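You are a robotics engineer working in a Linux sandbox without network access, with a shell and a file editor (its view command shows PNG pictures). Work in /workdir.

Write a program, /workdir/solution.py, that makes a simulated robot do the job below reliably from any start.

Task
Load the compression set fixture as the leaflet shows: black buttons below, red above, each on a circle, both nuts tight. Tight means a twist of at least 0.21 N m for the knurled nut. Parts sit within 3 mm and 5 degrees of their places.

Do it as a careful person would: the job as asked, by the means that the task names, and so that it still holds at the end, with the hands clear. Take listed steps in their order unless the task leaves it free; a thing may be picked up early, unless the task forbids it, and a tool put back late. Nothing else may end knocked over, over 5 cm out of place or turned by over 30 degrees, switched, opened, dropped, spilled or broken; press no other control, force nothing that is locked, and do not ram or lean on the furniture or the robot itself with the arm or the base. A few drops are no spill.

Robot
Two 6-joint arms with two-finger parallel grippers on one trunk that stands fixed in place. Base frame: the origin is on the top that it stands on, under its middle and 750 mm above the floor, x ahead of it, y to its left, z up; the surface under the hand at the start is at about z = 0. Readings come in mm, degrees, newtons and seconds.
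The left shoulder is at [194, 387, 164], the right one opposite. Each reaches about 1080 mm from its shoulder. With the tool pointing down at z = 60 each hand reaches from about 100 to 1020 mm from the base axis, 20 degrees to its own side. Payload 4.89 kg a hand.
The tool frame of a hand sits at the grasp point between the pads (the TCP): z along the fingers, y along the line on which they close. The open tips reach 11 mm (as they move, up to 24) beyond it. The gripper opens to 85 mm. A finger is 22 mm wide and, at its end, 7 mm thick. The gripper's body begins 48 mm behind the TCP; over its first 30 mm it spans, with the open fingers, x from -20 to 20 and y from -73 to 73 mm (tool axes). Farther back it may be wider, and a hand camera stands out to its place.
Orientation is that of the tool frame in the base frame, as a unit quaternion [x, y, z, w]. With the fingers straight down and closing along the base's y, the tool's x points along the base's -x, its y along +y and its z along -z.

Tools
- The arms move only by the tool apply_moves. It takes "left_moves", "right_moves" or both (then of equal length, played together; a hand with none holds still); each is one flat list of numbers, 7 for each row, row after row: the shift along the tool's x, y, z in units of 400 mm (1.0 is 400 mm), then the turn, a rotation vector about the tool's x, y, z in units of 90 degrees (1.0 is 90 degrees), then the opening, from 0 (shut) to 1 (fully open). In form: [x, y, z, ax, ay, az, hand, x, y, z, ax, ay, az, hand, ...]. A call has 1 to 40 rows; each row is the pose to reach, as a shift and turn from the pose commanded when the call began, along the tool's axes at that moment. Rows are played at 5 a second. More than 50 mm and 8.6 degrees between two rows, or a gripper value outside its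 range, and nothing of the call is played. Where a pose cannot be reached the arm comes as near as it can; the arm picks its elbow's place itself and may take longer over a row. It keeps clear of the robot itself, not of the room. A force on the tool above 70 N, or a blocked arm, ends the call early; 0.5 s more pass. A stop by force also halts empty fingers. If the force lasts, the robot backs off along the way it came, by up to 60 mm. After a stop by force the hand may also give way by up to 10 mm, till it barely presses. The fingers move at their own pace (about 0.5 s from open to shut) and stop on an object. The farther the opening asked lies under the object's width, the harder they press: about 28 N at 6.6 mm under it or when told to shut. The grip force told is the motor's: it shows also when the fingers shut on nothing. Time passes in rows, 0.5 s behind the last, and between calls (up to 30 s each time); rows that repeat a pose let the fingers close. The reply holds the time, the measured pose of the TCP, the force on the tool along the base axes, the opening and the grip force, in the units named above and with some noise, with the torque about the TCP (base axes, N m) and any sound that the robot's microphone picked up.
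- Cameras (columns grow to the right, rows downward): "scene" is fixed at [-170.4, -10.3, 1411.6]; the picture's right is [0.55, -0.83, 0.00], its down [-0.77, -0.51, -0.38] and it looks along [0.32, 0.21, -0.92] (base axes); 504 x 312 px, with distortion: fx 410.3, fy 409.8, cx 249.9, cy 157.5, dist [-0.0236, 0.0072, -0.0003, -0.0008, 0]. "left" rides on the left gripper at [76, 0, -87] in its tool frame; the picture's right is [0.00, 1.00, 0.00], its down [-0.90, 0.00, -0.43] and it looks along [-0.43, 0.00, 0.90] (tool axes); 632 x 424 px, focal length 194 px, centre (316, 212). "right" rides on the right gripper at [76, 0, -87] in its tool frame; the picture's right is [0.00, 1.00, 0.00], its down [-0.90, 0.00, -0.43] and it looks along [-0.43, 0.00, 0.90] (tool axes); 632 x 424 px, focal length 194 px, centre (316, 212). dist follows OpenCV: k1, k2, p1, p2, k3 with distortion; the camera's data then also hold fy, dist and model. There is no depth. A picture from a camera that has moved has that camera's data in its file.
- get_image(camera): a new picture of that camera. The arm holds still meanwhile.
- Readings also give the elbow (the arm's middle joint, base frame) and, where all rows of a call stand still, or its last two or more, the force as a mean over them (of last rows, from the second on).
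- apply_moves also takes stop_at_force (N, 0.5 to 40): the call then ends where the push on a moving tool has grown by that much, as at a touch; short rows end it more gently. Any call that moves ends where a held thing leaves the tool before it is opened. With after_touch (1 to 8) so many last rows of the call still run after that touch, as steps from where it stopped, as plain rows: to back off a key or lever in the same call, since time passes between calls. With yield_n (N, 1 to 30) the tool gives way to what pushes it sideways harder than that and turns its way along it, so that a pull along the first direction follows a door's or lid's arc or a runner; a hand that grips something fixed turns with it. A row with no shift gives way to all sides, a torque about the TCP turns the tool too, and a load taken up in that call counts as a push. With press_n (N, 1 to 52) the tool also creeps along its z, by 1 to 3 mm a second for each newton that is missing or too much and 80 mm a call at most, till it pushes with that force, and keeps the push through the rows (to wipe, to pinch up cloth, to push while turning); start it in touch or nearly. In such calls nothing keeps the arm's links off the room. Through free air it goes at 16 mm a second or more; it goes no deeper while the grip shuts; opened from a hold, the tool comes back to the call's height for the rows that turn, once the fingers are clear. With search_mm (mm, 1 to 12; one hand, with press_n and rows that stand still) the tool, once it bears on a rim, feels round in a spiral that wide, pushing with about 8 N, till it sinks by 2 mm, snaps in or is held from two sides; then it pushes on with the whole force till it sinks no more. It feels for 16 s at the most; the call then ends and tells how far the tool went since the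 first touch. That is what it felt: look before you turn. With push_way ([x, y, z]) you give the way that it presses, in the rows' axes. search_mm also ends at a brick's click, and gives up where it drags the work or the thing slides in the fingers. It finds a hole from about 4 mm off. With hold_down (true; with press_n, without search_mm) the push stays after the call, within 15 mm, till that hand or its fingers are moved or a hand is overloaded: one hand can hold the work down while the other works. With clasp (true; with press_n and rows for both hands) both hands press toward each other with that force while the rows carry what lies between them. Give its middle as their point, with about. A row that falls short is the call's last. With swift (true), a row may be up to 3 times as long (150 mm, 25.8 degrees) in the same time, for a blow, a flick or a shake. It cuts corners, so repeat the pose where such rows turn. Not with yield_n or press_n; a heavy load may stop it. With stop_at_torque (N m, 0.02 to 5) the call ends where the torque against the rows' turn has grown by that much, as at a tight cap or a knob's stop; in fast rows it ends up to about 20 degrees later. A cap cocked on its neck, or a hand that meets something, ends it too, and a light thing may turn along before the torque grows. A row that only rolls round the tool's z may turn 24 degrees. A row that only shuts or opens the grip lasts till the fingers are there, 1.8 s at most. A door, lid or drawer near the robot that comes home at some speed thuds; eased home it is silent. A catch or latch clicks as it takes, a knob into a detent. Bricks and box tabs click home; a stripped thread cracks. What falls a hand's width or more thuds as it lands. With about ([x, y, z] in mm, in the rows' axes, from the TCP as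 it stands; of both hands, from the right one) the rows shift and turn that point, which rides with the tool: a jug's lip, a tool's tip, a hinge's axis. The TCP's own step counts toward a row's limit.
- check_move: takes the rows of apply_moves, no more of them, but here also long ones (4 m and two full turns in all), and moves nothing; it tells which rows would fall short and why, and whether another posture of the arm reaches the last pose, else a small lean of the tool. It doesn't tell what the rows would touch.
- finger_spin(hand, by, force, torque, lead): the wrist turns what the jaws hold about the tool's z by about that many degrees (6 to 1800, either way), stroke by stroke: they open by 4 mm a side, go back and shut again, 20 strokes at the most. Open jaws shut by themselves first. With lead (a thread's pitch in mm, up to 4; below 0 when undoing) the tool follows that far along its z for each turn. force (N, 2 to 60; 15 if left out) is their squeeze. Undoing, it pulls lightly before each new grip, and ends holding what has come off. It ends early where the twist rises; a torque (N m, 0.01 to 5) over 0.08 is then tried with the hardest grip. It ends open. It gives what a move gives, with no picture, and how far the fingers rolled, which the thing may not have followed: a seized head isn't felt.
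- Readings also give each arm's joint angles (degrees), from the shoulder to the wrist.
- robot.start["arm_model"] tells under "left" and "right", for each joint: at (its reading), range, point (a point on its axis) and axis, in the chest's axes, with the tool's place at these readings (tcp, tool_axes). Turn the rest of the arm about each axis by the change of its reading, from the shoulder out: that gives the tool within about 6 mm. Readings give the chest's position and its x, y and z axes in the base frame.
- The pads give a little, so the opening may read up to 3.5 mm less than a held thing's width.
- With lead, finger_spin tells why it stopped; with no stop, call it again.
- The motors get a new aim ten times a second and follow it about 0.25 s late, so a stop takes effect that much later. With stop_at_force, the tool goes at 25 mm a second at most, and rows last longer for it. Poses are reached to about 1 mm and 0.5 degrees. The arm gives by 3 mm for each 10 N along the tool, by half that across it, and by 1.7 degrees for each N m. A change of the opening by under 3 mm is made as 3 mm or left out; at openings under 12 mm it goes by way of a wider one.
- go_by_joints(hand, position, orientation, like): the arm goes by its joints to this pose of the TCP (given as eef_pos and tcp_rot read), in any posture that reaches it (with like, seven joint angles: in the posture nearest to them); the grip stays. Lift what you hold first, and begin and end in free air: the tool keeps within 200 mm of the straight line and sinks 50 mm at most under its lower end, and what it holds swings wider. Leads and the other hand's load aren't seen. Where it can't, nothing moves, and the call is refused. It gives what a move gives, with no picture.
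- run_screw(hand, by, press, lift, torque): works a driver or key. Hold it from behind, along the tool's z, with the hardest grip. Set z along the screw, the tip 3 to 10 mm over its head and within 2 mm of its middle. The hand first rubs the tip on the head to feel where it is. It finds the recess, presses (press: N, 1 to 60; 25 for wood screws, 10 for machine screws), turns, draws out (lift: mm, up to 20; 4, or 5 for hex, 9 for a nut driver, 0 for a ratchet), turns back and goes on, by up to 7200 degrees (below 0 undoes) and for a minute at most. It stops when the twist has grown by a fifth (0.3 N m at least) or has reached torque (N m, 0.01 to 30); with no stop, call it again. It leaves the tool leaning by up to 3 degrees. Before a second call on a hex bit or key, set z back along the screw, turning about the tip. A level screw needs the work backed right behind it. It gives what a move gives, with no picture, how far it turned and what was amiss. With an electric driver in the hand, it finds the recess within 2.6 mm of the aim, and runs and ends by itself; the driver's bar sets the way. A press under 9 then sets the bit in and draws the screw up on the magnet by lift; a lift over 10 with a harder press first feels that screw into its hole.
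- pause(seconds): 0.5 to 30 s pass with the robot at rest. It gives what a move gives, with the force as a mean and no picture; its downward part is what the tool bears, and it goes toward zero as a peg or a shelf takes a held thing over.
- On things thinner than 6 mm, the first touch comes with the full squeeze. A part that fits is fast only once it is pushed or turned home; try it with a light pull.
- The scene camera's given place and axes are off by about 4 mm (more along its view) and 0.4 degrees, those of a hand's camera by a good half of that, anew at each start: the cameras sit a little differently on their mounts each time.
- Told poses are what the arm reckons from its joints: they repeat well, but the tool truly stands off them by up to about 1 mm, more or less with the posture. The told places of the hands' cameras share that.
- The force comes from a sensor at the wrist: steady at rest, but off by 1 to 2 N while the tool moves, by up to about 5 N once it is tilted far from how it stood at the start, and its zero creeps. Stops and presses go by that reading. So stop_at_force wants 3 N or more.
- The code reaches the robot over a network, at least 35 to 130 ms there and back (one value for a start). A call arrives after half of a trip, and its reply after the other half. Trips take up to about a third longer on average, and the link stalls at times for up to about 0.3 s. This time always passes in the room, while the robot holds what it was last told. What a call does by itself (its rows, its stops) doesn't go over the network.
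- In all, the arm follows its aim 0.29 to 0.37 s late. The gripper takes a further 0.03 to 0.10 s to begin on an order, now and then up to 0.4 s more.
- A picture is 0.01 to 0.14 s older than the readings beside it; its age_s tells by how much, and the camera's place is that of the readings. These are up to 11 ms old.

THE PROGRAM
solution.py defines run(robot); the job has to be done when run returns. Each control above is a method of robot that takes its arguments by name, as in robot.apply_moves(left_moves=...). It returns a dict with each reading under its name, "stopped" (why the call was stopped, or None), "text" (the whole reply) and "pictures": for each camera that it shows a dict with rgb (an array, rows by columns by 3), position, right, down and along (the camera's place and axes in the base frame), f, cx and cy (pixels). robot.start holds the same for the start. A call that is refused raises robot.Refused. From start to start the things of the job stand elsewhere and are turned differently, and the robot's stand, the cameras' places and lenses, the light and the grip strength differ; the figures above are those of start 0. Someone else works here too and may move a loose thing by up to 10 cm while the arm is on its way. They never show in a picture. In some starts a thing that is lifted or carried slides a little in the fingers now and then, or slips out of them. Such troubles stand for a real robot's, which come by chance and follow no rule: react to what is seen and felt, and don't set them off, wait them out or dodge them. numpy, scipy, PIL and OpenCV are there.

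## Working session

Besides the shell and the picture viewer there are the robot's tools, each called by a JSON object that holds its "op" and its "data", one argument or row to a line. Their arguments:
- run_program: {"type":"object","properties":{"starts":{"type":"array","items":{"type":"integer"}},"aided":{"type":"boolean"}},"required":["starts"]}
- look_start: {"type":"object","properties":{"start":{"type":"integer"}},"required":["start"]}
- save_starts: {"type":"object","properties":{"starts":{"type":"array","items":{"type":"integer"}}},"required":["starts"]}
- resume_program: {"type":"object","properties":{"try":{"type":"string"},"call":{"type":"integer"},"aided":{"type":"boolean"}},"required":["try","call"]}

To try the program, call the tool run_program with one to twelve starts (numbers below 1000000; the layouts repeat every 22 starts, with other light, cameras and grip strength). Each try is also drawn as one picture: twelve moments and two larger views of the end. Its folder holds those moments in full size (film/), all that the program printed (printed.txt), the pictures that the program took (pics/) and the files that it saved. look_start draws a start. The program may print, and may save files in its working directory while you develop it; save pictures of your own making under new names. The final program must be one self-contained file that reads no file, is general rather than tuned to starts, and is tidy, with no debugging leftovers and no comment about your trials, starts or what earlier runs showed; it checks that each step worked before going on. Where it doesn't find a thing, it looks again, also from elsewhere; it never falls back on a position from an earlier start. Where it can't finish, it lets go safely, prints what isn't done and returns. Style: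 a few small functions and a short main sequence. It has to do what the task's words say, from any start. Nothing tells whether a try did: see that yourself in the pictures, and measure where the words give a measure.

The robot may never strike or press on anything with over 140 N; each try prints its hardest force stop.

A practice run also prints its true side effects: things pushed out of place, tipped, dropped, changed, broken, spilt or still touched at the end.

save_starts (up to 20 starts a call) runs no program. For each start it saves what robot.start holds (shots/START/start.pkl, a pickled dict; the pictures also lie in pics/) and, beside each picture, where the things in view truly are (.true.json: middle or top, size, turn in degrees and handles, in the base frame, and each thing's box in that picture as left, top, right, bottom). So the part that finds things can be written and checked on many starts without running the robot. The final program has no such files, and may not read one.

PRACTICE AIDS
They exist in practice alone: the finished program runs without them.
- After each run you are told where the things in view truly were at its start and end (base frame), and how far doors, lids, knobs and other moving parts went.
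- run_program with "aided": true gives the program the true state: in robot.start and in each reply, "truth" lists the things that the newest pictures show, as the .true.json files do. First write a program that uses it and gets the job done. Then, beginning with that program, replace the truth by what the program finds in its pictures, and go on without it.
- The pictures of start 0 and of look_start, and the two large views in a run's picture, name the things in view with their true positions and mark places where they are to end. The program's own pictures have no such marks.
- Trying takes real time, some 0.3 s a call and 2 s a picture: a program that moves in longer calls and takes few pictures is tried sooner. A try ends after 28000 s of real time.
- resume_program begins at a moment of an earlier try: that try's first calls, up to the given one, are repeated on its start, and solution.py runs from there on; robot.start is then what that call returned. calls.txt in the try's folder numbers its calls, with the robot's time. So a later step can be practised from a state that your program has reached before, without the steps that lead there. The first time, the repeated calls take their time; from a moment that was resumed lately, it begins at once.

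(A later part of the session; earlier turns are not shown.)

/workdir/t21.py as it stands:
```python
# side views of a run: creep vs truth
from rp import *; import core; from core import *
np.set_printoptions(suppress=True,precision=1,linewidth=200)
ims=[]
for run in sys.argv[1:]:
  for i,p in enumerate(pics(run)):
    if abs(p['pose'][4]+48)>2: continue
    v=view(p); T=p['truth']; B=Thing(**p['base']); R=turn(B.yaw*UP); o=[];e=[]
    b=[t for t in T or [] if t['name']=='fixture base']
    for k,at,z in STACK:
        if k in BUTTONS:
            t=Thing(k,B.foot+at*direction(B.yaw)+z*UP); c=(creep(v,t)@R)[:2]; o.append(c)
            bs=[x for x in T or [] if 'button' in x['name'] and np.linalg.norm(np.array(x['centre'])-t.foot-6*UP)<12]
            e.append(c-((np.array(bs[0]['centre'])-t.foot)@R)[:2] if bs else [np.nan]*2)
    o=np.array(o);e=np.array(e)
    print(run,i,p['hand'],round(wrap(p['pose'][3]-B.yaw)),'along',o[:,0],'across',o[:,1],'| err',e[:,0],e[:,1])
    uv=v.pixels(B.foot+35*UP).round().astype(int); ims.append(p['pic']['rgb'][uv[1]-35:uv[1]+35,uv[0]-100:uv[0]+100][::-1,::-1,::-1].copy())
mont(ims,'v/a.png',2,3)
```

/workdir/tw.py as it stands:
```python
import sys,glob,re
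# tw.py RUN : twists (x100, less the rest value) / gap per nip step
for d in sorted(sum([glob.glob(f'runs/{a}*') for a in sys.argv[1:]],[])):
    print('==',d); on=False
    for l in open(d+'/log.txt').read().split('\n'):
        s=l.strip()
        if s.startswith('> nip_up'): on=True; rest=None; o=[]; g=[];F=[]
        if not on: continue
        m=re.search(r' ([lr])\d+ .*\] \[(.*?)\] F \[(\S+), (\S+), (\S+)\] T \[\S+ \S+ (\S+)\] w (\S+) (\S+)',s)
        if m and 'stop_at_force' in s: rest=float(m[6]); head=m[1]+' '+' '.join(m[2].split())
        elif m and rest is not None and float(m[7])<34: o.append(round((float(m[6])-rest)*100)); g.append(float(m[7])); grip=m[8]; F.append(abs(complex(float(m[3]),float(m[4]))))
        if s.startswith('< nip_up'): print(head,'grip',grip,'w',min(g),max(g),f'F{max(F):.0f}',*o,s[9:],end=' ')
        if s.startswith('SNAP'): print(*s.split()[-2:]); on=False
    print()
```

{"op": "run_program", "data": {
  "starts": [49,53,54,57,58],
  "aided": true
}}

```text
start 49: the program ran to its end; ended at 1226 s after 674 calls; force stops 0; side effects: none; picture: runs/036_start49/film.png
truly, at the start (base frame, mm): fixture base middle [332.0, 337.0, 34.0], turned -91.0 degrees; set button middle [190.0, 309.0, 6.0], turned 157.0 degrees; set button middle [437.0, 78.0, 6.0], turned -162.0 degrees; set button middle [166.0, 113.0, 6.0], turned -112.0 degrees; spacer ring middle [423.0, 307.0, 5.0], turned 83.0 degrees; spacer ring middle [192.0, 363.0, 5.0], turned -120.0 degrees; platen middle [231.0, 620.0, 18.0], turned -90.0 degrees; set button middle [255.0, 298.0, 6.0], turned 18.0 degrees; set button middle [253.0, 370.0, 6.0], turned -159.0 degrees; set button middle [152.0, 4.0, 6.0], turned 155.0 degrees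; spacer ring middle [407.0, 425.0, 5.0], turned 19.0 degrees; spacer ring middle [259.0, 227.0, 5.0], turned 84.0 degrees; platen middle [327.0, 621.0, 18.0], turned -90.0 degrees; knurled nut middle [395.0, 508.0, 9.0], turned -134.0 degrees; knurled nut middle [211.0, 167.0, 9.0], turned 88.0 degrees; inner tube middle [310.0, -29.0, 12.0], turned -90.0 degrees
truly, at the end (base frame, mm): fixture base middle [331.0, 337.0, 34.0], turned -91.0 degrees; set button middle [332.0, 377.0, 23.0], turned 127.0 degrees; set button middle [331.0, 297.0, 23.0], turned 137.0 degrees; set button middle [331.0, 336.0, 23.0], turned 37.0 degrees; spacer ring middle [332.0, 413.0, 22.0], turned 66.0 degrees; spacer ring middle [333.0, 413.0, 42.0], turned -166.0 degrees; platen middle [331.0, 337.0, 53.0], turned -91.0 degrees; set button middle [330.0, 297.0, 43.0], turned 77.0 degrees; set button middle [331.0, 337.0, 43.0], turned 141.0 degrees; set button middle [332.0, 377.0, 43.0], turned 78.0 degrees; spacer ring middle [331.0, 261.0, 22.0], turned 19.0 degrees; spacer ring middle [330.0, 261.0, 42.0], turned 68.0 degrees; platen middle [331.0, 337.0, 33.0], turned -91.0 degrees; knurled nut middle [330.0, 261.0, 67.0], turned 74.0 degrees; knurled nut middle [332.0, 413.0, 66.0], turned 112.0 degrees; guide pin middle [415.0, -226.0, 50.0], turned -90.0 degrees
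loaded 14 sim 1226s calls 674 pics 101 real 1901s

start 53: the program ran to its end; ended at 1152 s after 638 calls; force stops 0; side effects: none; picture: runs/036_start53/film.png
truly, at the start (base frame, mm): fixture base middle [295.0, 198.0, 34.0], turned -87.0 degrees; set button middle [408.0, 283.0, 6.0], turned -147.0 degrees; set button middle [568.0, -36.0, 6.0], turned 172.0 degrees; set button middle [88.0, 135.0, 6.0], turned -129.0 degrees; spacer ring middle [369.0, -64.0, 5.0], turned 25.0 degrees; spacer ring middle [208.0, 248.0, 5.0], turned -99.0 degrees; platen middle [281.0, 461.0, 18.0], turned -60.0 degrees; set button middle [169.0, 138.0, 6.0], turned -74.0 degrees; set button middle [183.0, 11.0, 6.0], turned 93.0 degrees; set button middle [353.0, 43.0, 6.0], turned 177.0 degrees; spacer ring middle [447.0, 63.0, 5.0], turned -98.0 degrees; spacer ring middle [316.0, -15.0, 5.0], turned -9.0 degrees; platen middle [364.0, 509.0, 18.0], turned -60.0 degrees; knurled nut middle [148.0, 314.0, 9.0], turned 17.0 degrees; knurled nut middle [448.0, 215.0, 9.0], turned 50.0 degrees; plate rest middle [322.0, 485.0, 7.0], turned -60.0 degrees
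truly, at the end (base frame, mm): fixture base middle [295.0, 198.0, 34.0], turned -88.0 degrees; platen middle [294.0, 199.0, 54.0], turned -88.0 degrees; platen middle [295.0, 199.0, 33.0], turned 92.0 degrees; knurled nut middle [292.0, 274.0, 66.0], turned -22.0 degrees; knurled nut middle [298.0, 122.0, 67.0], turned -57.0 degrees; guide pin middle [415.0, -326.0, 50.0], turned -90.0 degrees; core pin middle [415.0, -378.0, 26.0], turned -90.0 degrees; leaflet middle [599.0, -460.0, 133.0], turned -90.0 degrees; rubber charge middle [380.0, -240.0, 6.0], turned -85.0 degrees; core pin middle [415.0, -430.0, 26.0], turned -90.0 degrees; inner tube middle [310.0, -265.0, 12.0], turned -90.0 degrees; pin block middle [415.0, -430.0, 10.0], turned -90.0 degrees; inner tube middle [310.0, -197.0, 12.0], turned -90.0 degrees; rubber charge middle [380.0, -152.0, 6.0], turned -94.0 degrees; core pin middle [415.0, -482.0, 26.0], turned -90.0 degrees; guide pin middle [415.0, -534.0, 50.0], turned -90.0 degrees
loaded 14 sim 1152s calls 638 pics 94 real 1855s

start 54: the program ran to its end; ended at 1357 s after 761 calls; force stops 0; side effects: none; picture: runs/036_start54/film.png
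truly, at the start (base frame, mm): fixture base middle [290.0, 245.0, 34.0], turned -90.0 degrees; set button middle [408.0, 182.0, 6.0], turned 164.0 degrees; set button middle [183.0, 179.0, 6.0], turned 85.0 degrees; set button middle [511.0, -15.0, 6.0], turned -148.0 degrees; spacer ring middle [198.0, 294.0, 5.0], turned -125.0 degrees; spacer ring middle [185.0, 230.0, 5.0], turned 62.0 degrees; platen middle [319.0, 480.0, 18.0], turned -57.0 degrees; set button middle [207.0, 396.0, 6.0], turned 75.0 degrees; set button middle [259.0, -13.0, 6.0], turned -54.0 degrees; set button middle [168.0, 110.0, 6.0], turned -49.0 degrees; spacer ring middle [453.0, 243.0, 5.0], turned -148.0 degrees; spacer ring middle [314.0, 46.0, 5.0], turned 165.0 degrees; platen middle [400.0, 532.0, 18.0], turned -57.0 degrees; knurled nut middle [393.0, 31.0, 9.0], turned -77.0 degrees; knurled nut middle [86.0, 88.0, 9.0], turned -163.0 degrees; inner tube middle [310.0, -129.0, 12.0], turned -90.0 degrees
truly, at the end (base frame, mm): fixture base middle [290.0, 245.0, 34.0], turned -90.0 degrees; spacer ring middle [289.0, 320.0, 42.0], turned -140.0 degrees; spacer ring middle [290.0, 168.0, 42.0], turned 91.0 degrees; platen middle [289.0, 245.0, 53.0], turned 90.0 degrees; set button middle [290.0, 245.0, 43.0], turned -40.0 degrees; set button middle [289.0, 205.0, 43.0], turned -50.0 degrees; platen middle [289.0, 244.0, 33.0], turned -90.0 degrees; knurled nut middle [290.0, 169.0, 66.0], turned 152.0 degrees; knurled nut middle [290.0, 321.0, 66.0], turned -53.0 degrees; guide pin middle [415.0, -326.0, 50.0], turned -90.0 degrees; core pin middle [415.0, -378.0, 26.0], turned -90.0 degrees; leaflet middle [599.0, -460.0, 133.0], turned -90.0 degrees; rubber charge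 middle [380.0, -240.0, 6.0], turned -85.0 degrees; core pin middle [415.0, -430.0, 26.0], turned -90.0 degrees; inner tube middle [310.0, -265.0, 12.0], turned -90.0 degrees; pin block middle [415.0, -430.0, 10.0], turned -90.0 degrees
loaded 14 sim 1357s calls 761 pics 106 real 2467s

start 57: the program ran to its end; ended at 1266 s after 669 calls; force stops 0; side effects: none; picture: runs/036_start57/film.png
truly, at the start (base frame, mm): fixture base middle [295.0, 373.0, 34.0], turned 105.0 degrees; set button middle [314.0, 203.0, 6.0], turned -132.0 degrees; set button middle [194.0, 230.0, 6.0], turned -96.0 degrees; set button middle [159.0, 313.0, 6.0], turned -131.0 degrees; spacer ring middle [327.0, 124.0, 5.0], turned -19.0 degrees; spacer ring middle [515.0, 2.0, 5.0], turned -103.0 degrees; platen middle [221.0, 625.0, 18.0], turned -92.0 degrees; set button middle [275.0, 38.0, 6.0], turned -154.0 degrees; set button middle [444.0, 316.0, 6.0], turned -149.0 degrees; set button middle [413.0, 231.0, 6.0], turned 171.0 degrees; spacer ring middle [111.0, 126.0, 5.0], turned 111.0 degrees; spacer ring middle [367.0, 63.0, 5.0], turned -84.0 degrees; platen middle [317.0, 622.0, 18.0], turned -92.0 degrees; knurled nut middle [422.0, 609.0, 9.0], turned -19.0 degrees; knurled nut middle [405.0, 381.0, 9.0], turned -160.0 degrees; leaflet middle [608.0, 378.0, 133.0], turned -92.0 degrees
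truly, at the end (base frame, mm): fixture base middle [295.0, 373.0, 34.0], turned 105.0 degrees; set button middle [305.0, 333.0, 23.0], turned 169.0 degrees; set button middle [295.0, 372.0, 23.0], turned -96.0 degrees; set button middle [284.0, 410.0, 23.0], turned -130.0 degrees; spacer ring middle [315.0, 299.0, 22.0], turned -34.0 degrees; platen middle [294.0, 372.0, 54.0], turned 105.0 degrees; set button middle [295.0, 372.0, 43.0], turned -4.0 degrees; set button middle [305.0, 334.0, 44.0], turned 136.0 degrees; set button middle [284.0, 411.0, 43.0], turned -113.0 degrees; spacer ring middle [275.0, 446.0, 42.0], turned 96.0 degrees; spacer ring middle [315.0, 299.0, 42.0], turned -99.0 degrees; platen middle [294.0, 372.0, 33.0], turned -75.0 degrees; knurled nut middle [275.0, 446.0, 66.0], turned 89.0 degrees; knurled nut middle [315.0, 299.0, 67.0], turned -96.0 degrees; guide pin middle [415.0, -226.0, 50.0], turned -90.0 degrees; leaflet middle [599.0, -360.0, 133.0], turned -90.0 degrees
loaded 14 sim 1266s calls 669 pics 86 real 2083s

start 58: the program ran to its end; ended at 1223 s after 633 calls; force stops 0; side effects: none; picture: runs/036_start58/film.png
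truly, at the start (base frame, mm): fixture base middle [290.0, 345.0, 34.0], turned -90.0 degrees; set button middle [67.0, 275.0, 6.0], turned -99.0 degrees; set button middle [405.0, 108.0, 6.0], turned 35.0 degrees; set button middle [394.0, 228.0, 6.0], turned 150.0 degrees; spacer ring middle [213.0, 74.0, 5.0], turned -157.0 degrees; spacer ring middle [44.0, 106.0, 5.0], turned 75.0 degrees; platen middle [279.0, 638.0, 18.0], turned -126.0 degrees; set button middle [399.0, 394.0, 6.0], turned 34.0 degrees; set button middle [364.0, 164.0, 6.0], turned 122.0 degrees; set button middle [414.0, 19.0, 6.0], turned 71.0 degrees; spacer ring middle [184.0, 322.0, 5.0], turned 49.0 degrees; spacer ring middle [505.0, 37.0, 5.0], turned -4.0 degrees; platen middle [356.0, 581.0, 18.0], turned -126.0 degrees; knurled nut middle [550.0, 154.0, 9.0], turned 137.0 degrees; knurled nut middle [278.0, 184.0, 9.0], turned -25.0 degrees; plate rest middle [317.0, 609.0, 7.0], turned -126.0 degrees
truly, at the end (base frame, mm): fixture base middle [289.0, 345.0, 34.0], turned -90.0 degrees; set button middle [290.0, 385.0, 23.0], turned -83.0 degrees; set button middle [289.0, 305.0, 23.0], turned 125.0 degrees; set button middle [289.0, 344.0, 23.0], turned 61.0 degrees; spacer ring middle [289.0, 421.0, 22.0], turned -125.0 degrees; spacer ring middle [289.0, 269.0, 42.0], turned 121.0 degrees; platen middle [289.0, 345.0, 54.0], turned -90.0 degrees; set button middle [290.0, 385.0, 43.0], turned 48.0 degrees; set button middle [289.0, 306.0, 43.0], turned 137.0 degrees; set button middle [288.0, 345.0, 43.0], turned 102.0 degrees; spacer ring middle [289.0, 421.0, 42.0], turned 17.0 degrees; spacer ring middle [289.0, 269.0, 22.0], turned -49.0 degrees; platen middle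 [289.0, 346.0, 33.0], turned -90.0 degrees; knurled nut middle [289.0, 269.0, 67.0], turned 6.0 degrees; knurled nut middle [289.0, 421.0, 67.0], turned -55.0 degrees; guide pin middle [415.0, -226.0, 50.0], turned -90.0 degrees
loaded 14 sim 1223s calls 633 pics 92 real 1938s
```

```bash
cd /workdir; python3 sm.py 036; python3 tn.py 036 | grep -v '^NIP' | cut -c1-200; python3 tw.py 036 | cut -c1-130; python3 t21.py 036_start49 036_start53 036_start54 036_start57 036_start58 | cut -c1-220
```

```text
== 036_start49 L5 pushes r1 r1 p1 r1 r2 p1 n2 n2 | spins 0.29 0.20 0.38 0.29 | checks failed 0 | lost fixture 25
   (ring,-76,17) L72 a ring did not stay in the hand
   (ring,-76,17) L79 > search  ring..
== 036_start53 L9 pushes r1 r1 p1 r1 r1 p1 n2 n2 | spins 0.56 0.45 | checks failed 0 | lost fixture 16
   (red,0,37.50) L453 a red button is off its circle
   (red,0,37.50) L495 a red button is off its circle
== 036_start54 L10 pushes r1 r1 p1 r1 r1 p1 n2 n2 | spins 0.03 0.04 0.06 0.05 0.31 0.07 0.31 0.31 | checks failed 0 | lost fixture 28
   (ring,-76,17) L72 a ring did not stay in the hand
   (ring,-76,17) L79 > search  ring..
== 036_start57 L13 pushes r1 r1 p1 r1 r1 p1 n2 n2 | spins 0.05 0.02 0.09 0.18 0.32 0.29 | checks failed 0 | lost fixture 12
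== 036_start58 L14 pushes r1 r1 p1 r1 r3 p1 n2 n2 | spins 0.32 0.24 | checks failed 0 | lost fixture 23
== runs/036_start49
RD 57.24 84.24 (1604) 77.70 (426) 75.82 (87) 75.75 (75) 75.31 | t962 [332. 337.] -40,-1 0,0 40,1 n66@153 n74@105
RD 57.60 83.25 (1371) 77.66 (364) 76.30 (119) 75.75 | t1141 [331. 337.] -40,0 0,0 40,1 n66@153 n67@116
| t1226 [331. 337.] -40,0 1,0 40,1 -40,0 0,0 40,-0 n66@112 n67@74
== runs/036_start53
RD 57.40 84.24 (1574) 77.82 (417) 76.09 (107) 75.93 (78) 75.39 | t886 [295. 199.] -39,1 1,1 41,-0 -40,1 0,1 40,1 n66@-21 n74@-11
RD 57.23 83.10 (1410) 77.40 (385) 75.81 (97) 75.67 (72) 75.53 (47) 75.38 | t1103 [295. 198.] -40,-1 0,0 40,-0 -41,0 0,1 39,1 n66@-21 n67@-57
| t1152 [295. 198.] -40,-1 0,0 40,-0 -41,0 0,0 39,1 n66@-22 n67@-57
== runs/036_start54
RD 57.92 84.41 (1510) 78.46 (439) 76.88 (155) 76.17 (27) 76.12 | t980 [290. 245.] -41,0 0,1 40,-0 -41,-1 0,0 39,-1 n67@50 n74@-136
RD 57.92 83.55 (1367) 78.05 (377) 76.48 (95) 76.04 | t1166 [290. 245.] -41,0 0,0 40,-0 -41,-1 0,0 39,-1 n67@50 n67@-105
| t1357 [290. 245.] -40,0 1,-0 41,-1 -39,0 0,0 40,-1 n66@-53 n66@152
== runs/036_start57
RD 57.35 83.33 (1418) 77.92 (445) 76.05 (107) 75.72 (49) 75.63 (33) 75.44 | t910 [295. 373.] -41,0 -1,0 39,-1 -41,-1 -0,-1 39,-1 n75@123 n67@166
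RD 57.57 84.27 (1559) 77.72 (380) 76.15 (97) 75.74 | t1111 [295. 373.] -41,1 -1,0 40,1 -41,-1 -1,-1 39,-0 n67@-30 n67@165
| t1266 [295. 373.] -41,1 -1,0 39,1 -40,0 -1,0 40,1 n67@-96 n66@89
== runs/036_start58
RD 57.16 84.19 (1607) 77.85 (467) 75.92 (119) 75.43 (31) 75.22 | t956 [289. 345.] -40,1 0,0 40,1 -41,1 -1,0 39,1 n67@-54 n74@62
RD 57.40 83.13 (1386) 77.32 (340) 76.00 (102) 75.66 (42) 75.37 | t1156 [289. 345.] -40,1 1,-0 40,-0 -40,1 -0,-1 39,-0 n67@-55 n67@50
| t1223 [289. 345.] -40,1 1,-0 40,-0 -40,1 -0,-1 39,-0 n67@-55 n67@6
== runs/036_start49
l 104.2 0.2 0. grip 33.6 w 31.2 31.2 F5 3 6 7 9 8 11 14 23 23 23 29 0.29 n66@113 n67@116
l 89.7 0.3 -0. grip 34.1 w 31.9 31.9 F5 5 14 14 11 16 19 16 20 19 0.20 n66@113 n67@85
l 104. 0.2 -0.3 grip 32.3 w 30.8 31.5 F1 -9 10 38 0.38 n66@112 n67@85
l 89.4 -0.1 0.1 grip 34.2 w 31.5 31.5 F6 5 25 28 29 0.29 n66@112 n67@74

== runs/036_start53
r 152.5 0. 0. grip 31.5 w 30.8 31.6 F1 -6 6 27 56 0.56 n66@-22 n67@-57
r 152.3 0.2 0.1 grip 29.3 w 30.8 32.1 F1 -2 15 2 18 45 0.45 n66@-22 n67@-57

== runs/036_start54
r 150.5 0. 0.1 grip 24.3 w 31.3 31.3 F6 -1 2 2 2 3 2 3 2 3 0.03 n67@18 n67@-105
r 150. -0.4 -0.2 grip 23.6 w 30.8 30.8 F4 -1 1 3 3 4 3 3 3 3 0.04 n67@18 n67@-137
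r 149.9 -0.2 0.1 grip 22.9 w 31.3 31.3 F5 -4 2 3 3 2 5 5 5 6 0.06 n66@-14 n67@-137
r 150.5 0.1 -0. grip 23.4 w 30.8 31.3 F4 1 3 3 3 4 5 5 5 4 0.05 n66@-14 n67@-169
r 150.3 -0.3 -0.2 grip 23.6 w 30.8 31.3 F6 2 7 10 11 14 15 15 24 19 20 31 0.31 n66@-53 n67@-168
r 134.9 0.1 0.3 grip 24.2 w 32.0 32.0 F1 -3 7 6 6 3 5 5 4 6 0.07 n66@-53 n67@160
r 135. -0. -0.1 grip 22.0 w 30.8 32.0 F4 2 19 13 13 3 -1 21 25 31 0.31 n66@-53 n66@152
r 150.2 -0.3 -0.1 grip 22.9 w 30.8 32.0 F3 -8 -4 19 26 22 12 -1 9 11 1 31 0.31 n66@-53 n66@152

== runs/036_start57
l 15.6 12.2 -0.5 grip 24.8 w 31.8 31.8 F3 -1 4 6 4 2 5 4 5 4 0.05 n67@-30 n67@134
l 76. 0. 0.3 grip 24.7 w 30.8 30.8 F6 2 2 2 2 -1 0 1 0 -3 0.02 n67@-61 n67@134
l 15.9 12.1 0.2 grip 25.2 w 31.8 31.8 F4 0 6 6 5 6 7 8 7 10 0.09 n67@-61 n66@102
l 76. -0.1 -0.1 grip 25.1 w 30.8 31.1 F5 1 4 5 7 11 14 14 15 18 0.18 n67@-92 n66@103
l 15.7 12.1 -0.1 grip 24.9 w 30.8 31.8 F4 1 13 22 19 12 1 19 24 32 0.32 n67@-91 n66@89
l 76. -0.1 -0.2 grip 24.6 w 30.8 31.1 F1 -5 26 29 0.29 n67@-96 n66@89

== runs/036_start58
l -165.2 0.2 -0.1 grip 30.8 w 31.5 31.5 F4 6 32 0.32 n67@-55 n67@50
l 89.5 0.2 -0.1 grip 30.9 w 31.2 31.2 F2 7 12 10 9 17 16 10 21 24 9 24 21 0.24 n67@-55 n67@6

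036_start49 100 left 65 along [-0.1 -1.6 -0.1 -0.6  0.3 -0.9] across [ 0.5  0.1  0.4 -0.3  0.5 -0.5] | err [-0.1 -0.6 -0.1 -0.6  0.2 -1. ] [1.8 1.  1.9 0.1 1.5 1. ]
036_start53 93 right 90 along [-3.  -1.9 -2.1 -1.5 -1.9  1.4] across [-1.2 -0.6 -0.2 -2.4 -1.5 -1.8] | err [-1.8 -0.8 -1.  -1.3 -0.7  1.6] [-1.1 -0.1 -0.2 -1.3 -0.9 -0.8]
036_start54 105 right 90 along [-1.1 -2.3 -0.   0.6  0.7 -2.9] across [ 2.4 -0.8  0.3  1.6 -0.8 -1. ] | err [ 0.3 -0.8  0.5  1.   1.2 -1.5] [ 1.9 -0.2  1.   1.2 -0.2 -0.3]
036_start57 85 left 50 along [-0.  -1.7 -0.6  1.2 -0.5 -2.3] across [ 1.2  0.1  0.9 -2.3 -2.  -0. ] | err [ 0.7 -1.2  0.4  1.   0.  -2.4] [ 1.2  0.9  1.3 -2.  -1.2  0.6]
036_start58 91 left 65 along [ 0.4 -2.2  0.9  1.3 -1.8  2.1] across [-1.  -0.5 -1.  -3.   0.9 -2.1] | err [ 0.4 -1.1  1.   0.4 -1.8  2.1] [-1.  -0.2  0.5 -3.   0.2 -0.6]
```

{"op": "run_program", "data": {
  "starts": [59,60,62,64,65],
  "aided": true
}}

```text
start 59: the program ran to its end; ended at 1139 s after 627 calls; force stops 0; side effects: none; picture: runs/037_start59/film.png
truly, at the start (base frame, mm): fixture base middle [240.0, 206.0, 34.0], turned 96.0 degrees; set button middle [128.0, -68.0, 6.0], turned -62.0 degrees; set button middle [327.0, 178.0, 6.0], turned -71.0 degrees; set button middle [382.0, 115.0, 6.0], turned -166.0 degrees; spacer ring middle [291.0, 58.0, 5.0], turned 80.0 degrees; spacer ring middle [544.0, 66.0, 5.0], turned 103.0 degrees; platen middle [244.0, 610.0, 18.0], turned -116.0 degrees; set button middle [107.0, 295.0, 6.0], turned -117.0 degrees; set button middle [357.0, 260.0, 6.0], turned -48.0 degrees; set button middle [347.0, 40.0, 6.0], turned 96.0 degrees; spacer ring middle [377.0, 173.0, 5.0], turned 178.0 degrees; spacer ring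 middle [455.0, 186.0, 5.0], turned -39.0 degrees; platen middle [330.0, 568.0, 18.0], turned -116.0 degrees; knurled nut middle [404.0, 371.0, 9.0], turned -45.0 degrees; knurled nut middle [439.0, 500.0, 9.0], turned -98.0 degrees; leaflet middle [593.0, 332.0, 133.0], turned -89.0 degrees
truly, at the end (base frame, mm): fixture base middle [240.0, 205.0, 34.0], turned 96.0 degrees; platen middle [240.0, 205.0, 54.0], turned 96.0 degrees; platen middle [240.0, 205.0, 33.0], turned 96.0 degrees; knurled nut middle [248.0, 130.0, 67.0], turned -17.0 degrees; knurled nut middle [232.0, 281.0, 67.0], turned 125.0 degrees; guide pin middle [415.0, -276.0, 50.0], turned -90.0 degrees; leaflet middle [599.0, -410.0, 133.0], turned -90.0 degrees; core pin middle [415.0, -328.0, 26.0], turned -90.0 degrees; core pin middle [415.0, -380.0, 26.0], turned -90.0 degrees; pin block middle [415.0, -380.0, 10.0], turned -90.0 degrees; core pin middle [415.0, -432.0, 26.0], turned -90.0 degrees; guide pin middle [415.0, -484.0, 50.0], turned -90.0 degrees; rubber charge middle [380.0, -190.0, 6.0], turned -85.0 degrees; inner tube middle [310.0, -215.0, 12.0], turned -90.0 degrees; mould base middle [290.0, -380.0, 12.0], turned -90.0 degrees; inner tube middle [310.0, -147.0, 12.0], turned -90.0 degrees
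loaded 14 sim 1139s calls 627 pics 87 real 1546s

start 60: the program ran to its end; ended at 1300 s after 732 calls; force stops 0; side effects: none; picture: runs/037_start60/film.png
truly, at the start (base frame, mm): fixture base middle [290.0, 245.0, 34.0], turned -90.0 degrees; set button middle [441.0, 150.0, 6.0], turned -31.0 degrees; set button middle [452.0, 48.0, 6.0], turned 94.0 degrees; set button middle [169.0, -34.0, 6.0], turned -88.0 degrees; spacer ring middle [219.0, 79.0, 5.0], turned 28.0 degrees; platen middle [306.0, 508.0, 18.0], turned -78.0 degrees; set button middle [402.0, 256.0, 6.0], turned -26.0 degrees; set button middle [310.0, 72.0, 6.0], turned 180.0 degrees; set button middle [151.0, 199.0, 6.0], turned 130.0 degrees; spacer ring middle [416.0, 373.0, 5.0], turned 93.0 degrees; spacer ring middle [99.0, -50.0, 5.0], turned 130.0 degrees; platen middle [400.0, 528.0, 18.0], turned -78.0 degrees; knurled nut middle [224.0, 21.0, 9.0], turned -58.0 degrees; knurled nut middle [539.0, -24.0, 9.0], turned -167.0 degrees; plate rest middle [353.0, 518.0, 7.0], turned -78.0 degrees; rubber charge middle [380.0, -152.0, 6.0], turned -94.0 degrees
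truly, at the end (base frame, mm): fixture base middle [288.0, 246.0, 34.0], turned -91.0 degrees; set button middle [288.0, 206.0, 23.0], turned -106.0 degrees; set button middle [288.0, 246.0, 23.0], turned 49.0 degrees; set button middle [290.0, 287.0, 23.0], turned 42.0 degrees; spacer ring middle [290.0, 322.0, 22.0], turned 133.0 degrees; spacer ring middle [289.0, 322.0, 42.0], turned -15.0 degrees; platen middle [288.0, 246.0, 54.0], turned -90.0 degrees; set button middle [288.0, 246.0, 43.0], turned -12.0 degrees; set button middle [289.0, 288.0, 43.0], turned -166.0 degrees; set button middle [287.0, 207.0, 43.0], turned 129.0 degrees; spacer ring middle [287.0, 170.0, 22.0], turned 46.0 degrees; spacer ring middle [287.0, 170.0, 42.0], turned 128.0 degrees; platen middle [288.0, 246.0, 33.0], turned -91.0 degrees; knurled nut middle [287.0, 170.0, 67.0], turned -128.0 degrees; knurled nut middle [289.0, 322.0, 66.0], turned 141.0 degrees; guide pin middle [415.0, -326.0, 50.0], turned -90.0 degrees
loaded 14 sim 1300s calls 732 pics 97 real 1804s

start 62: the program ran to its end; ended at 1211 s after 695 calls; force stops 0; side effects: none; picture: runs/037_start62/film.png
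truly, at the start (base frame, mm): fixture base middle [290.0, 345.0, 34.0], turned -90.0 degrees; set button middle [321.0, 184.0, 6.0], turned 178.0 degrees; set button middle [523.0, 57.0, 6.0], turned 89.0 degrees; set button middle [283.0, 128.0, 6.0], turned -8.0 degrees; spacer ring middle [216.0, 440.0, 5.0], turned -105.0 degrees; spacer ring middle [104.0, 187.0, 5.0], turned 69.0 degrees; platen middle [272.0, 567.0, 18.0], turned -93.0 degrees; set button middle [385.0, 91.0, 6.0], turned -90.0 degrees; set button middle [175.0, 85.0, 6.0], turned -130.0 degrees; set button middle [441.0, 6.0, 6.0], turned -45.0 degrees; spacer ring middle [178.0, 391.0, 5.0], turned 116.0 degrees; spacer ring middle [375.0, 143.0, 5.0], turned -78.0 degrees; platen middle [368.0, 562.0, 18.0], turned -93.0 degrees; knurled nut middle [172.0, 310.0, 9.0], turned -75.0 degrees; knurled nut middle [215.0, 167.0, 9.0], turned -19.0 degrees; rubber charge middle [380.0, -52.0, 6.0], turned -94.0 degrees
truly, at the end (base frame, mm): fixture base middle [290.0, 345.0, 34.0], turned -90.0 degrees; spacer ring middle [290.0, 269.0, 42.0], turned -105.0 degrees; platen middle [291.0, 345.0, 54.0], turned -90.0 degrees; spacer ring middle [290.0, 269.0, 22.0], turned -92.0 degrees; platen middle [290.0, 345.0, 33.0], turned -90.0 degrees; knurled nut middle [290.0, 421.0, 67.0], turned -57.0 degrees; knurled nut middle [290.0, 269.0, 66.0], turned -176.0 degrees; guide pin middle [415.0, -226.0, 50.0], turned -90.0 degrees; leaflet middle [599.0, -360.0, 133.0], turned -90.0 degrees; core pin middle [415.0, -278.0, 26.0], turned -90.0 degrees; core pin middle [415.0, -330.0, 26.0], turned -90.0 degrees; guide pin middle [415.0, -434.0, 50.0], turned -90.0 degrees; core pin middle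 [415.0, -382.0, 26.0], turned -90.0 degrees; pin block middle [415.0, -330.0, 10.0], turned -90.0 degrees; mould base middle [290.0, -330.0, 12.0], turned -90.0 degrees; rubber charge middle [380.0, -140.0, 6.0], turned -85.0 degrees
loaded 14 sim 1211s calls 695 pics 101 real 1635s

start 64: the program ran to its end; ended at 1172 s after 604 calls; force stops 0; side effects: none; picture: runs/037_start64/film.png
truly, at the start (base frame, mm): fixture base middle [290.0, 345.0, 34.0], turned -90.0 degrees; set button middle [196.0, 63.0, 6.0], turned -71.0 degrees; set button middle [374.0, 219.0, 6.0], turned -55.0 degrees; set button middle [453.0, 237.0, 6.0], turned -1.0 degrees; spacer ring middle [120.0, 300.0, 5.0], turned -163.0 degrees; spacer ring middle [184.0, 408.0, 5.0], turned -71.0 degrees; platen middle [262.0, 568.0, 18.0], turned -74.0 degrees; set button middle [385.0, 444.0, 6.0], turned 60.0 degrees; set button middle [187.0, 267.0, 6.0], turned -55.0 degrees; set button middle [123.0, 145.0, 6.0], turned -104.0 degrees; spacer ring middle [471.0, 323.0, 5.0], turned -74.0 degrees; spacer ring middle [321.0, 79.0, 5.0], turned 63.0 degrees; platen middle [354.0, 594.0, 18.0], turned -74.0 degrees; knurled nut middle [162.0, 352.0, 9.0], turned -71.0 degrees; knurled nut middle [439.0, 614.0, 9.0], turned -85.0 degrees; rubber charge middle [380.0, -52.0, 6.0], turned -94.0 degrees
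truly, at the end (base frame, mm): fixture base middle [290.0, 345.0, 34.0], turned -90.0 degrees; spacer ring middle [290.0, 269.0, 42.0], turned 167.0 degrees; platen middle [291.0, 344.0, 54.0], turned 90.0 degrees; spacer ring middle [289.0, 269.0, 22.0], turned 32.0 degrees; platen middle [290.0, 345.0, 33.0], turned -90.0 degrees; knurled nut middle [290.0, 421.0, 67.0], turned -128.0 degrees; knurled nut middle [290.0, 269.0, 66.0], turned 116.0 degrees; guide pin middle [415.0, -226.0, 50.0], turned -90.0 degrees; leaflet middle [599.0, -360.0, 133.0], turned -90.0 degrees; core pin middle [415.0, -278.0, 26.0], turned -90.0 degrees; core pin middle [415.0, -330.0, 26.0], turned -90.0 degrees; guide pin middle [415.0, -434.0, 50.0], turned -90.0 degrees; core pin middle [415.0, -382.0, 26.0], turned -90.0 degrees; pin block middle [415.0, -330.0, 10.0], turned -90.0 degrees; mould base middle [290.0, -330.0, 12.0], turned -90.0 degrees; rubber charge middle [380.0, -140.0, 6.0], turned -85.0 degrees
loaded 14 sim 1172s calls 604 pics 85 real 1590s

start 65: the program ran to its end; ended at 1137 s after 609 calls; force stops 0; side effects: none; picture: runs/037_start65/film.png
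truly, at the start (base frame, mm): fixture base middle [290.0, 245.0, 34.0], turned -90.0 degrees; set button middle [180.0, 77.0, 6.0], turned 99.0 degrees; set button middle [160.0, 313.0, 6.0], turned 48.0 degrees; set button middle [349.0, 85.0, 6.0], turned 3.0 degrees; spacer ring middle [468.0, 287.0, 5.0], turned -62.0 degrees; spacer ring middle [270.0, 112.0, 5.0], turned -146.0 degrees; platen middle [332.0, 507.0, 18.0], turned -91.0 degrees; set button middle [400.0, 238.0, 6.0], turned -35.0 degrees; set button middle [372.0, 311.0, 6.0], turned -149.0 degrees; set button middle [303.0, -52.0, 6.0], turned 47.0 degrees; spacer ring middle [271.0, 408.0, 5.0], turned -9.0 degrees; spacer ring middle [419.0, 136.0, 5.0], turned 64.0 degrees; platen middle [428.0, 506.0, 18.0], turned -91.0 degrees; knurled nut middle [265.0, 41.0, 9.0], turned -71.0 degrees; knurled nut middle [191.0, 448.0, 9.0], turned -137.0 degrees; leaflet middle [612.0, 197.0, 133.0], turned -90.0 degrees
truly, at the end (base frame, mm): fixture base middle [290.0, 245.0, 34.0], turned -90.0 degrees; platen middle [290.0, 244.0, 54.0], turned 90.0 degrees; platen middle [289.0, 244.0, 33.0], turned 90.0 degrees; knurled nut middle [290.0, 169.0, 67.0], turned -137.0 degrees; knurled nut middle [290.0, 321.0, 67.0], turned 135.0 degrees; guide pin middle [415.0, -326.0, 50.0], turned -90.0 degrees; core pin middle [415.0, -378.0, 26.0], turned -90.0 degrees; leaflet middle [599.0, -460.0, 133.0], turned -90.0 degrees; rubber charge middle [380.0, -240.0, 6.0], turned -85.0 degrees; core pin middle [415.0, -430.0, 26.0], turned -90.0 degrees; inner tube middle [310.0, -265.0, 12.0], turned -90.0 degrees; pin block middle [415.0, -430.0, 10.0], turned -90.0 degrees; inner tube middle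 [310.0, -197.0, 12.0], turned -90.0 degrees; rubber charge middle [380.0, -152.0, 6.0], turned -94.0 degrees; core pin middle [415.0, -482.0, 26.0], turned -90.0 degrees; guide pin middle [415.0, -534.0, 50.0], turned -90.0 degrees
loaded 14 sim 1137s calls 609 pics 83 real 1669s
```

```bash
cd /workdir; python3 sm.py 037; python3 tn.py 037 | grep -v '^NIP' | cut -c1-200; python3 tw.py 037 | cut -c1-130; python3 t21.py 037_start59 037_start60 037_start62 037_start64 037_start65 | cut -c1-220
```

```text
== 037_start59 L15 pushes r1 r1 p1 r1 r1 p2 n2 n2 | spins 0.43 0.20 0.30 0.43 | checks failed 0 | lost fixture 15
== 037_start60 L16 pushes r1 r1 p1 r1 r1 p4 n2 n2 | spins 0.02 0.11 0.01 0.35 0.30 | checks failed 0 | lost fixture 16
   (platen,0,29.50) L265 #183 t287 l4  [399.4, 52...07, 0.0] w 40.3 0.0  stopped in row 4 (left hand): the held thing left the tool
   (platen,0,29.50) L266 a platen did not stay in the hand
   (red,0,37.50) L451 #284 t453 r4  [402.5, 25.., -0.03] w 20.9 0.2  stopped in row 4 (right hand): the held thing left the tool
   (red,0,37.50) L452 a red did not stay in the hand
   (platen,0,50) L619 a platen does not go on its stud
   (nut,-76,66) L702 #447 t707 l4  [224.0, 21...01, 0.0] w 24.5 0.1  stopped in row 4 (left hand): the held thing left the tool
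   (nut,-76,66) L703 a nut did not stay in the hand
== 037_start62 L18 pushes r1 r1 p2 r1 r1 p1 n2 n2 | spins 0.12 0.38 0.30 | checks failed 37 | lost fixture 14
   (ring,76,37.50) L382 a ring is not where it was
   (ring,76,37.50) L395 a ring is not where it was
   (ring,76,37.50) L408 a ring is not where it was
   (ring,76,37.50) L421 a ring is not where it was
   (ring,76,37.50) L428 > search  ring..
   (ring,76,37.50) L451 a ring is not where it was
   (ring,76,37.50) L458 > search  ring..
   (nut,-76,66) L690 > search  nut..
== 037_start64 L20 pushes r1 r1 p1 r2 r1 p1 n2 n2 | spins 0.39 0.37 | checks failed 0 | lost fixture 10
   (ring,76,17) L111 a ring did not stay in the hand
   (ring,76,17) L129 #106 t167 l4  [469.5, 42...07, 0.0] w 16.1 0.0  stopped in row 4 (left hand): the held thing left the tool
   (ring,76,17) L130 a ring did not stay in the hand
== 037_start65 L21 pushes r1 r1 p1 r1 r1 p1 n2 n2 | spins 0.39 0.08 0.31 0.34 | checks failed 0 | lost fixture 10
== runs/037_start59
RD 57.03 83.07 (1430) 77.48 (423) 75.89 (137) 75.49 (65) 74.97 | t848 [240. 206.] -40,-1 -1,-1 39,-0 -40,-1 -0,-1 40,1 n75@-129 n67@125
RD 57.44 83.94 (1524) 77.73 (405) 76.11 (114) 75.71 (42) 75.34 | t1056 [240. 205.] -39,-1 -0,-1 40,-0 -39,-1 1,-1 40,1 n67@19 n67@125
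| t1139 [240. 205.] -39,0 0,0 40,-0 -40,0 1,-0 40,1 n67@-17 n67@125
== runs/037_start60
RD 57.65 84.41 (1560) 78.10 (424) 76.42 (121) 75.86 | t998 [289. 246.] -42,1 0,0 40,-0 -41,1 0,0 39,-0 n67@-130 n74@-90
RD 57.53 83.25 (1384) 77.63 (372) 76.16 (107) 75.65 | t1183 [288. 246.] -41,1 0,0 40,1 -41,0 -0,1 39,1 n67@-131 n67@-96
| t1300 [288. 246.] -41,1 0,0 40,1 -42,0 0,0 39,-0 n66@141 n67@-128
== runs/037_start62
RD 56.63 83.40 (1561) 77.05 (418) 75.30 (103) 74.70 | t943 [290. 345.] -41,1 0,0 40,-0 -40,1 -1,1 40,1 n67@0 n74@-92
RD 56.50 82.17 (1374) 76.85 (417) 74.98 (80) 75.05 (93) 74.52 | t1146 [290. 345.] -41,1 0,0 40,-0 -40,1 0,1 40,1 n67@0 n66@-167
| t1211 [290. 345.] -41,1 0,0 40,-1 -40,0 0,0 40,1 n67@-57 n66@-176
== runs/037_start64
RD 57.63 84.52 (1582) 78.39 (478) 76.15 (76) 76.02 (52) 75.73 | t909 [290. 345.] -40,0 0,0 40,1 -41,1 -1,1 40,-0 n67@-100 n74@-177
RD 57.67 83.22 (1352) 77.77 (371) 76.68 (176) 75.88 (33) 75.77 | t1116 [290. 345.] -39,0 1,-0 40,-0 -40,1 -1,0 40,-0 n67@-100 n67@134
| t1172 [290. 345.] -39,0 1,-0 40,-0 -40,1 -1,0 40,-0 n67@-128 n66@116
== runs/037_start65
RD 57.10 84.24 (1628) 77.51 (416) 75.88 (123) 75.54 (61) 75.32 | t854 [290. 245.] -40,0 -1,0 41,-0 -39,0 0,1 41,-0 n66@124 n74@-88
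RD 57.39 83.17 (1395) 77.47 (369) 76.09 (120) 75.55 | t1040 [290. 245.] -40,0 0,0 41,-0 -39,0 0,0 41,-0 n66@125 n67@-86
| t1137 [290. 245.] -39,0 -0,-2 40,2 -39,0 0,0 41,-0 n67@135 n67@-137
== runs/037_start59
r 156.6 -0.1 0.2 grip 29.9 w 30.7 31.9 F3 2 14 8 -13 26 43 0.43 n67@19 n67@125
r 141.4 -0. -0.1 grip 29.6 w 31.6 31.9 F5 0 3 11 15 16 20 20 14 9 0.20 n67@-2 n67@125
r 141.5 -0.3 -0.2 grip 27.1 w 30.7 31.6 F3 -5 -1 16 24 21 26 30 0.30 n67@-17 n67@125
r 156.5 0.3 -0.1 grip 29.8 w 30.7 31.9 F5 4 16 9 -1 20 43 0.43 n67@-17 n67@125

== runs/037_start60
l 59.4 11.9 0. grip 28.5 w 31.3 31.3 F3 -4 2 -1 2 1 -1 -6 -2 2 0.02 n67@-163 n67@-96
l 59.5 0.1 -0.1 grip 27.5 w 31.7 31.7 F5 1 3 1 2 4 5 8 8 11 0.11 n67@-163 n67@-128
l 59.2 12. -0. grip 28.0 w 31.3 31.3 F2 -4 1 0 -1 0 1 1 1 1 0.01 n67@164 n67@-128
l 59.7 11.8 0. grip 27.5 w 31.0 31.0 F3 1 12 24 19 22 23 35 0.35 n66@141 n67@-127
l 59.3 0.4 -0.2 grip 27.5 w 31.7 31.7 F5 3 30 0.30 n66@141 n67@-128

== runs/037_start62
r 164.9 0.2 -0. grip 28.2 w 30.7 30.7 F1 2 9 9 12 11 11 11 11 9 0.12 n67@-32 n66@-167
r 149.7 0.3 -0.3 grip 28.6 w 30.7 31.4 F3 -2 23 27 38 0.38 n67@-32 n66@-176
r 164.8 -0.2 0.3 grip 29.6 w 30.7 31.4 F3 3 20 13 18 17 18 26 30 0.30 n67@-57 n66@-176

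== runs/037_start64
r 179.7 -0. -0.1 grip 33.5 w 31.3 31.3 F2 2 18 9 8 14 18 25 39 0.39 n67@-128 n67@134
r 149.9 0.1 0.2 grip 33.8 w 30.7 30.7 F5 -4 18 13 16 18 37 0.37 n67@-128 n66@116

== runs/037_start65
r 150.2 -0.1 0. grip 29.7 w 30.7 31.9 F5 -5 5 -3 16 21 19 39 0.39 n66@114 n67@-91
r 150.3 0.4 -0.1 grip 29.7 w 31.9 31.9 F5 -3 1 8 6 6 -3 4 2 4 0.08 n66@132 n67@-120
r 150.3 0.4 -0.1 grip 30.7 w 30.7 31.9 F3 4 8 4 -5 4 12 25 23 23 31 0.31 n67@138 n67@-139
r 149.9 -0.1 0.4 grip 29.9 w 30.7 31.9 F3 6 26 24 10 14 9 1 12 34 0.34 n67@135 n67@-137

037_start59 86 right 90 along [0.7 0.  0.2 0.1 1.7 1.3] across [ 0.7  0.2  0.3  0.5 -1.1  0.6] | err [-0.1  0.  -0.   0.3  0.7  0.9] [ 1.6  0.9  1.1  1.2 -0.2  0.4]
037_start60 96 left -65 along [ 0.1 -0.6  1.   1.5 -0.7  2.4] across [-1.8 -0.6 -2.2  0.1 -0.6  1.3] | err [ 0.  -0.7 -0.   0.4 -0.8  0.3] [-1.8 -1.  -0.9 -0.9 -1.   1.6]
037_start62 100 right 65 along [-1.  -1.3 -0.2  1.   0.  -3. ] across [ 0.7  0.7 -2.2 -3.4 -4.4 -0.8] | err [-0.8 -1.1 -1.   1.3  0.2 -2.8] [-0.8 -0.1 -2.3 -2.9 -5.2 -2. ]
037_start64 84 right 65 along [-1.6  1.8 -1.2  0.5  2.   1.4] across [ 0.7 -0.8  1.9  2.4  1.6  1.6] | err [-2.2  2.2 -0.8 -0.1  0.5  0.8] [-0.  -1.8  0.6  1.6  0.6  1.3]
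037_start65 82 right 90 along [ 1.4  0.6  0.9 -1.7  1.2 -0.4] across [-0.7  3.3  1.9 -0.1 -0.5 -1. ] | err [ 0.7 -0.   1.2 -1.3  0.6 -0.1] [ 1.6  1.4  1.9  0.3 -0.3 -1. ]
```

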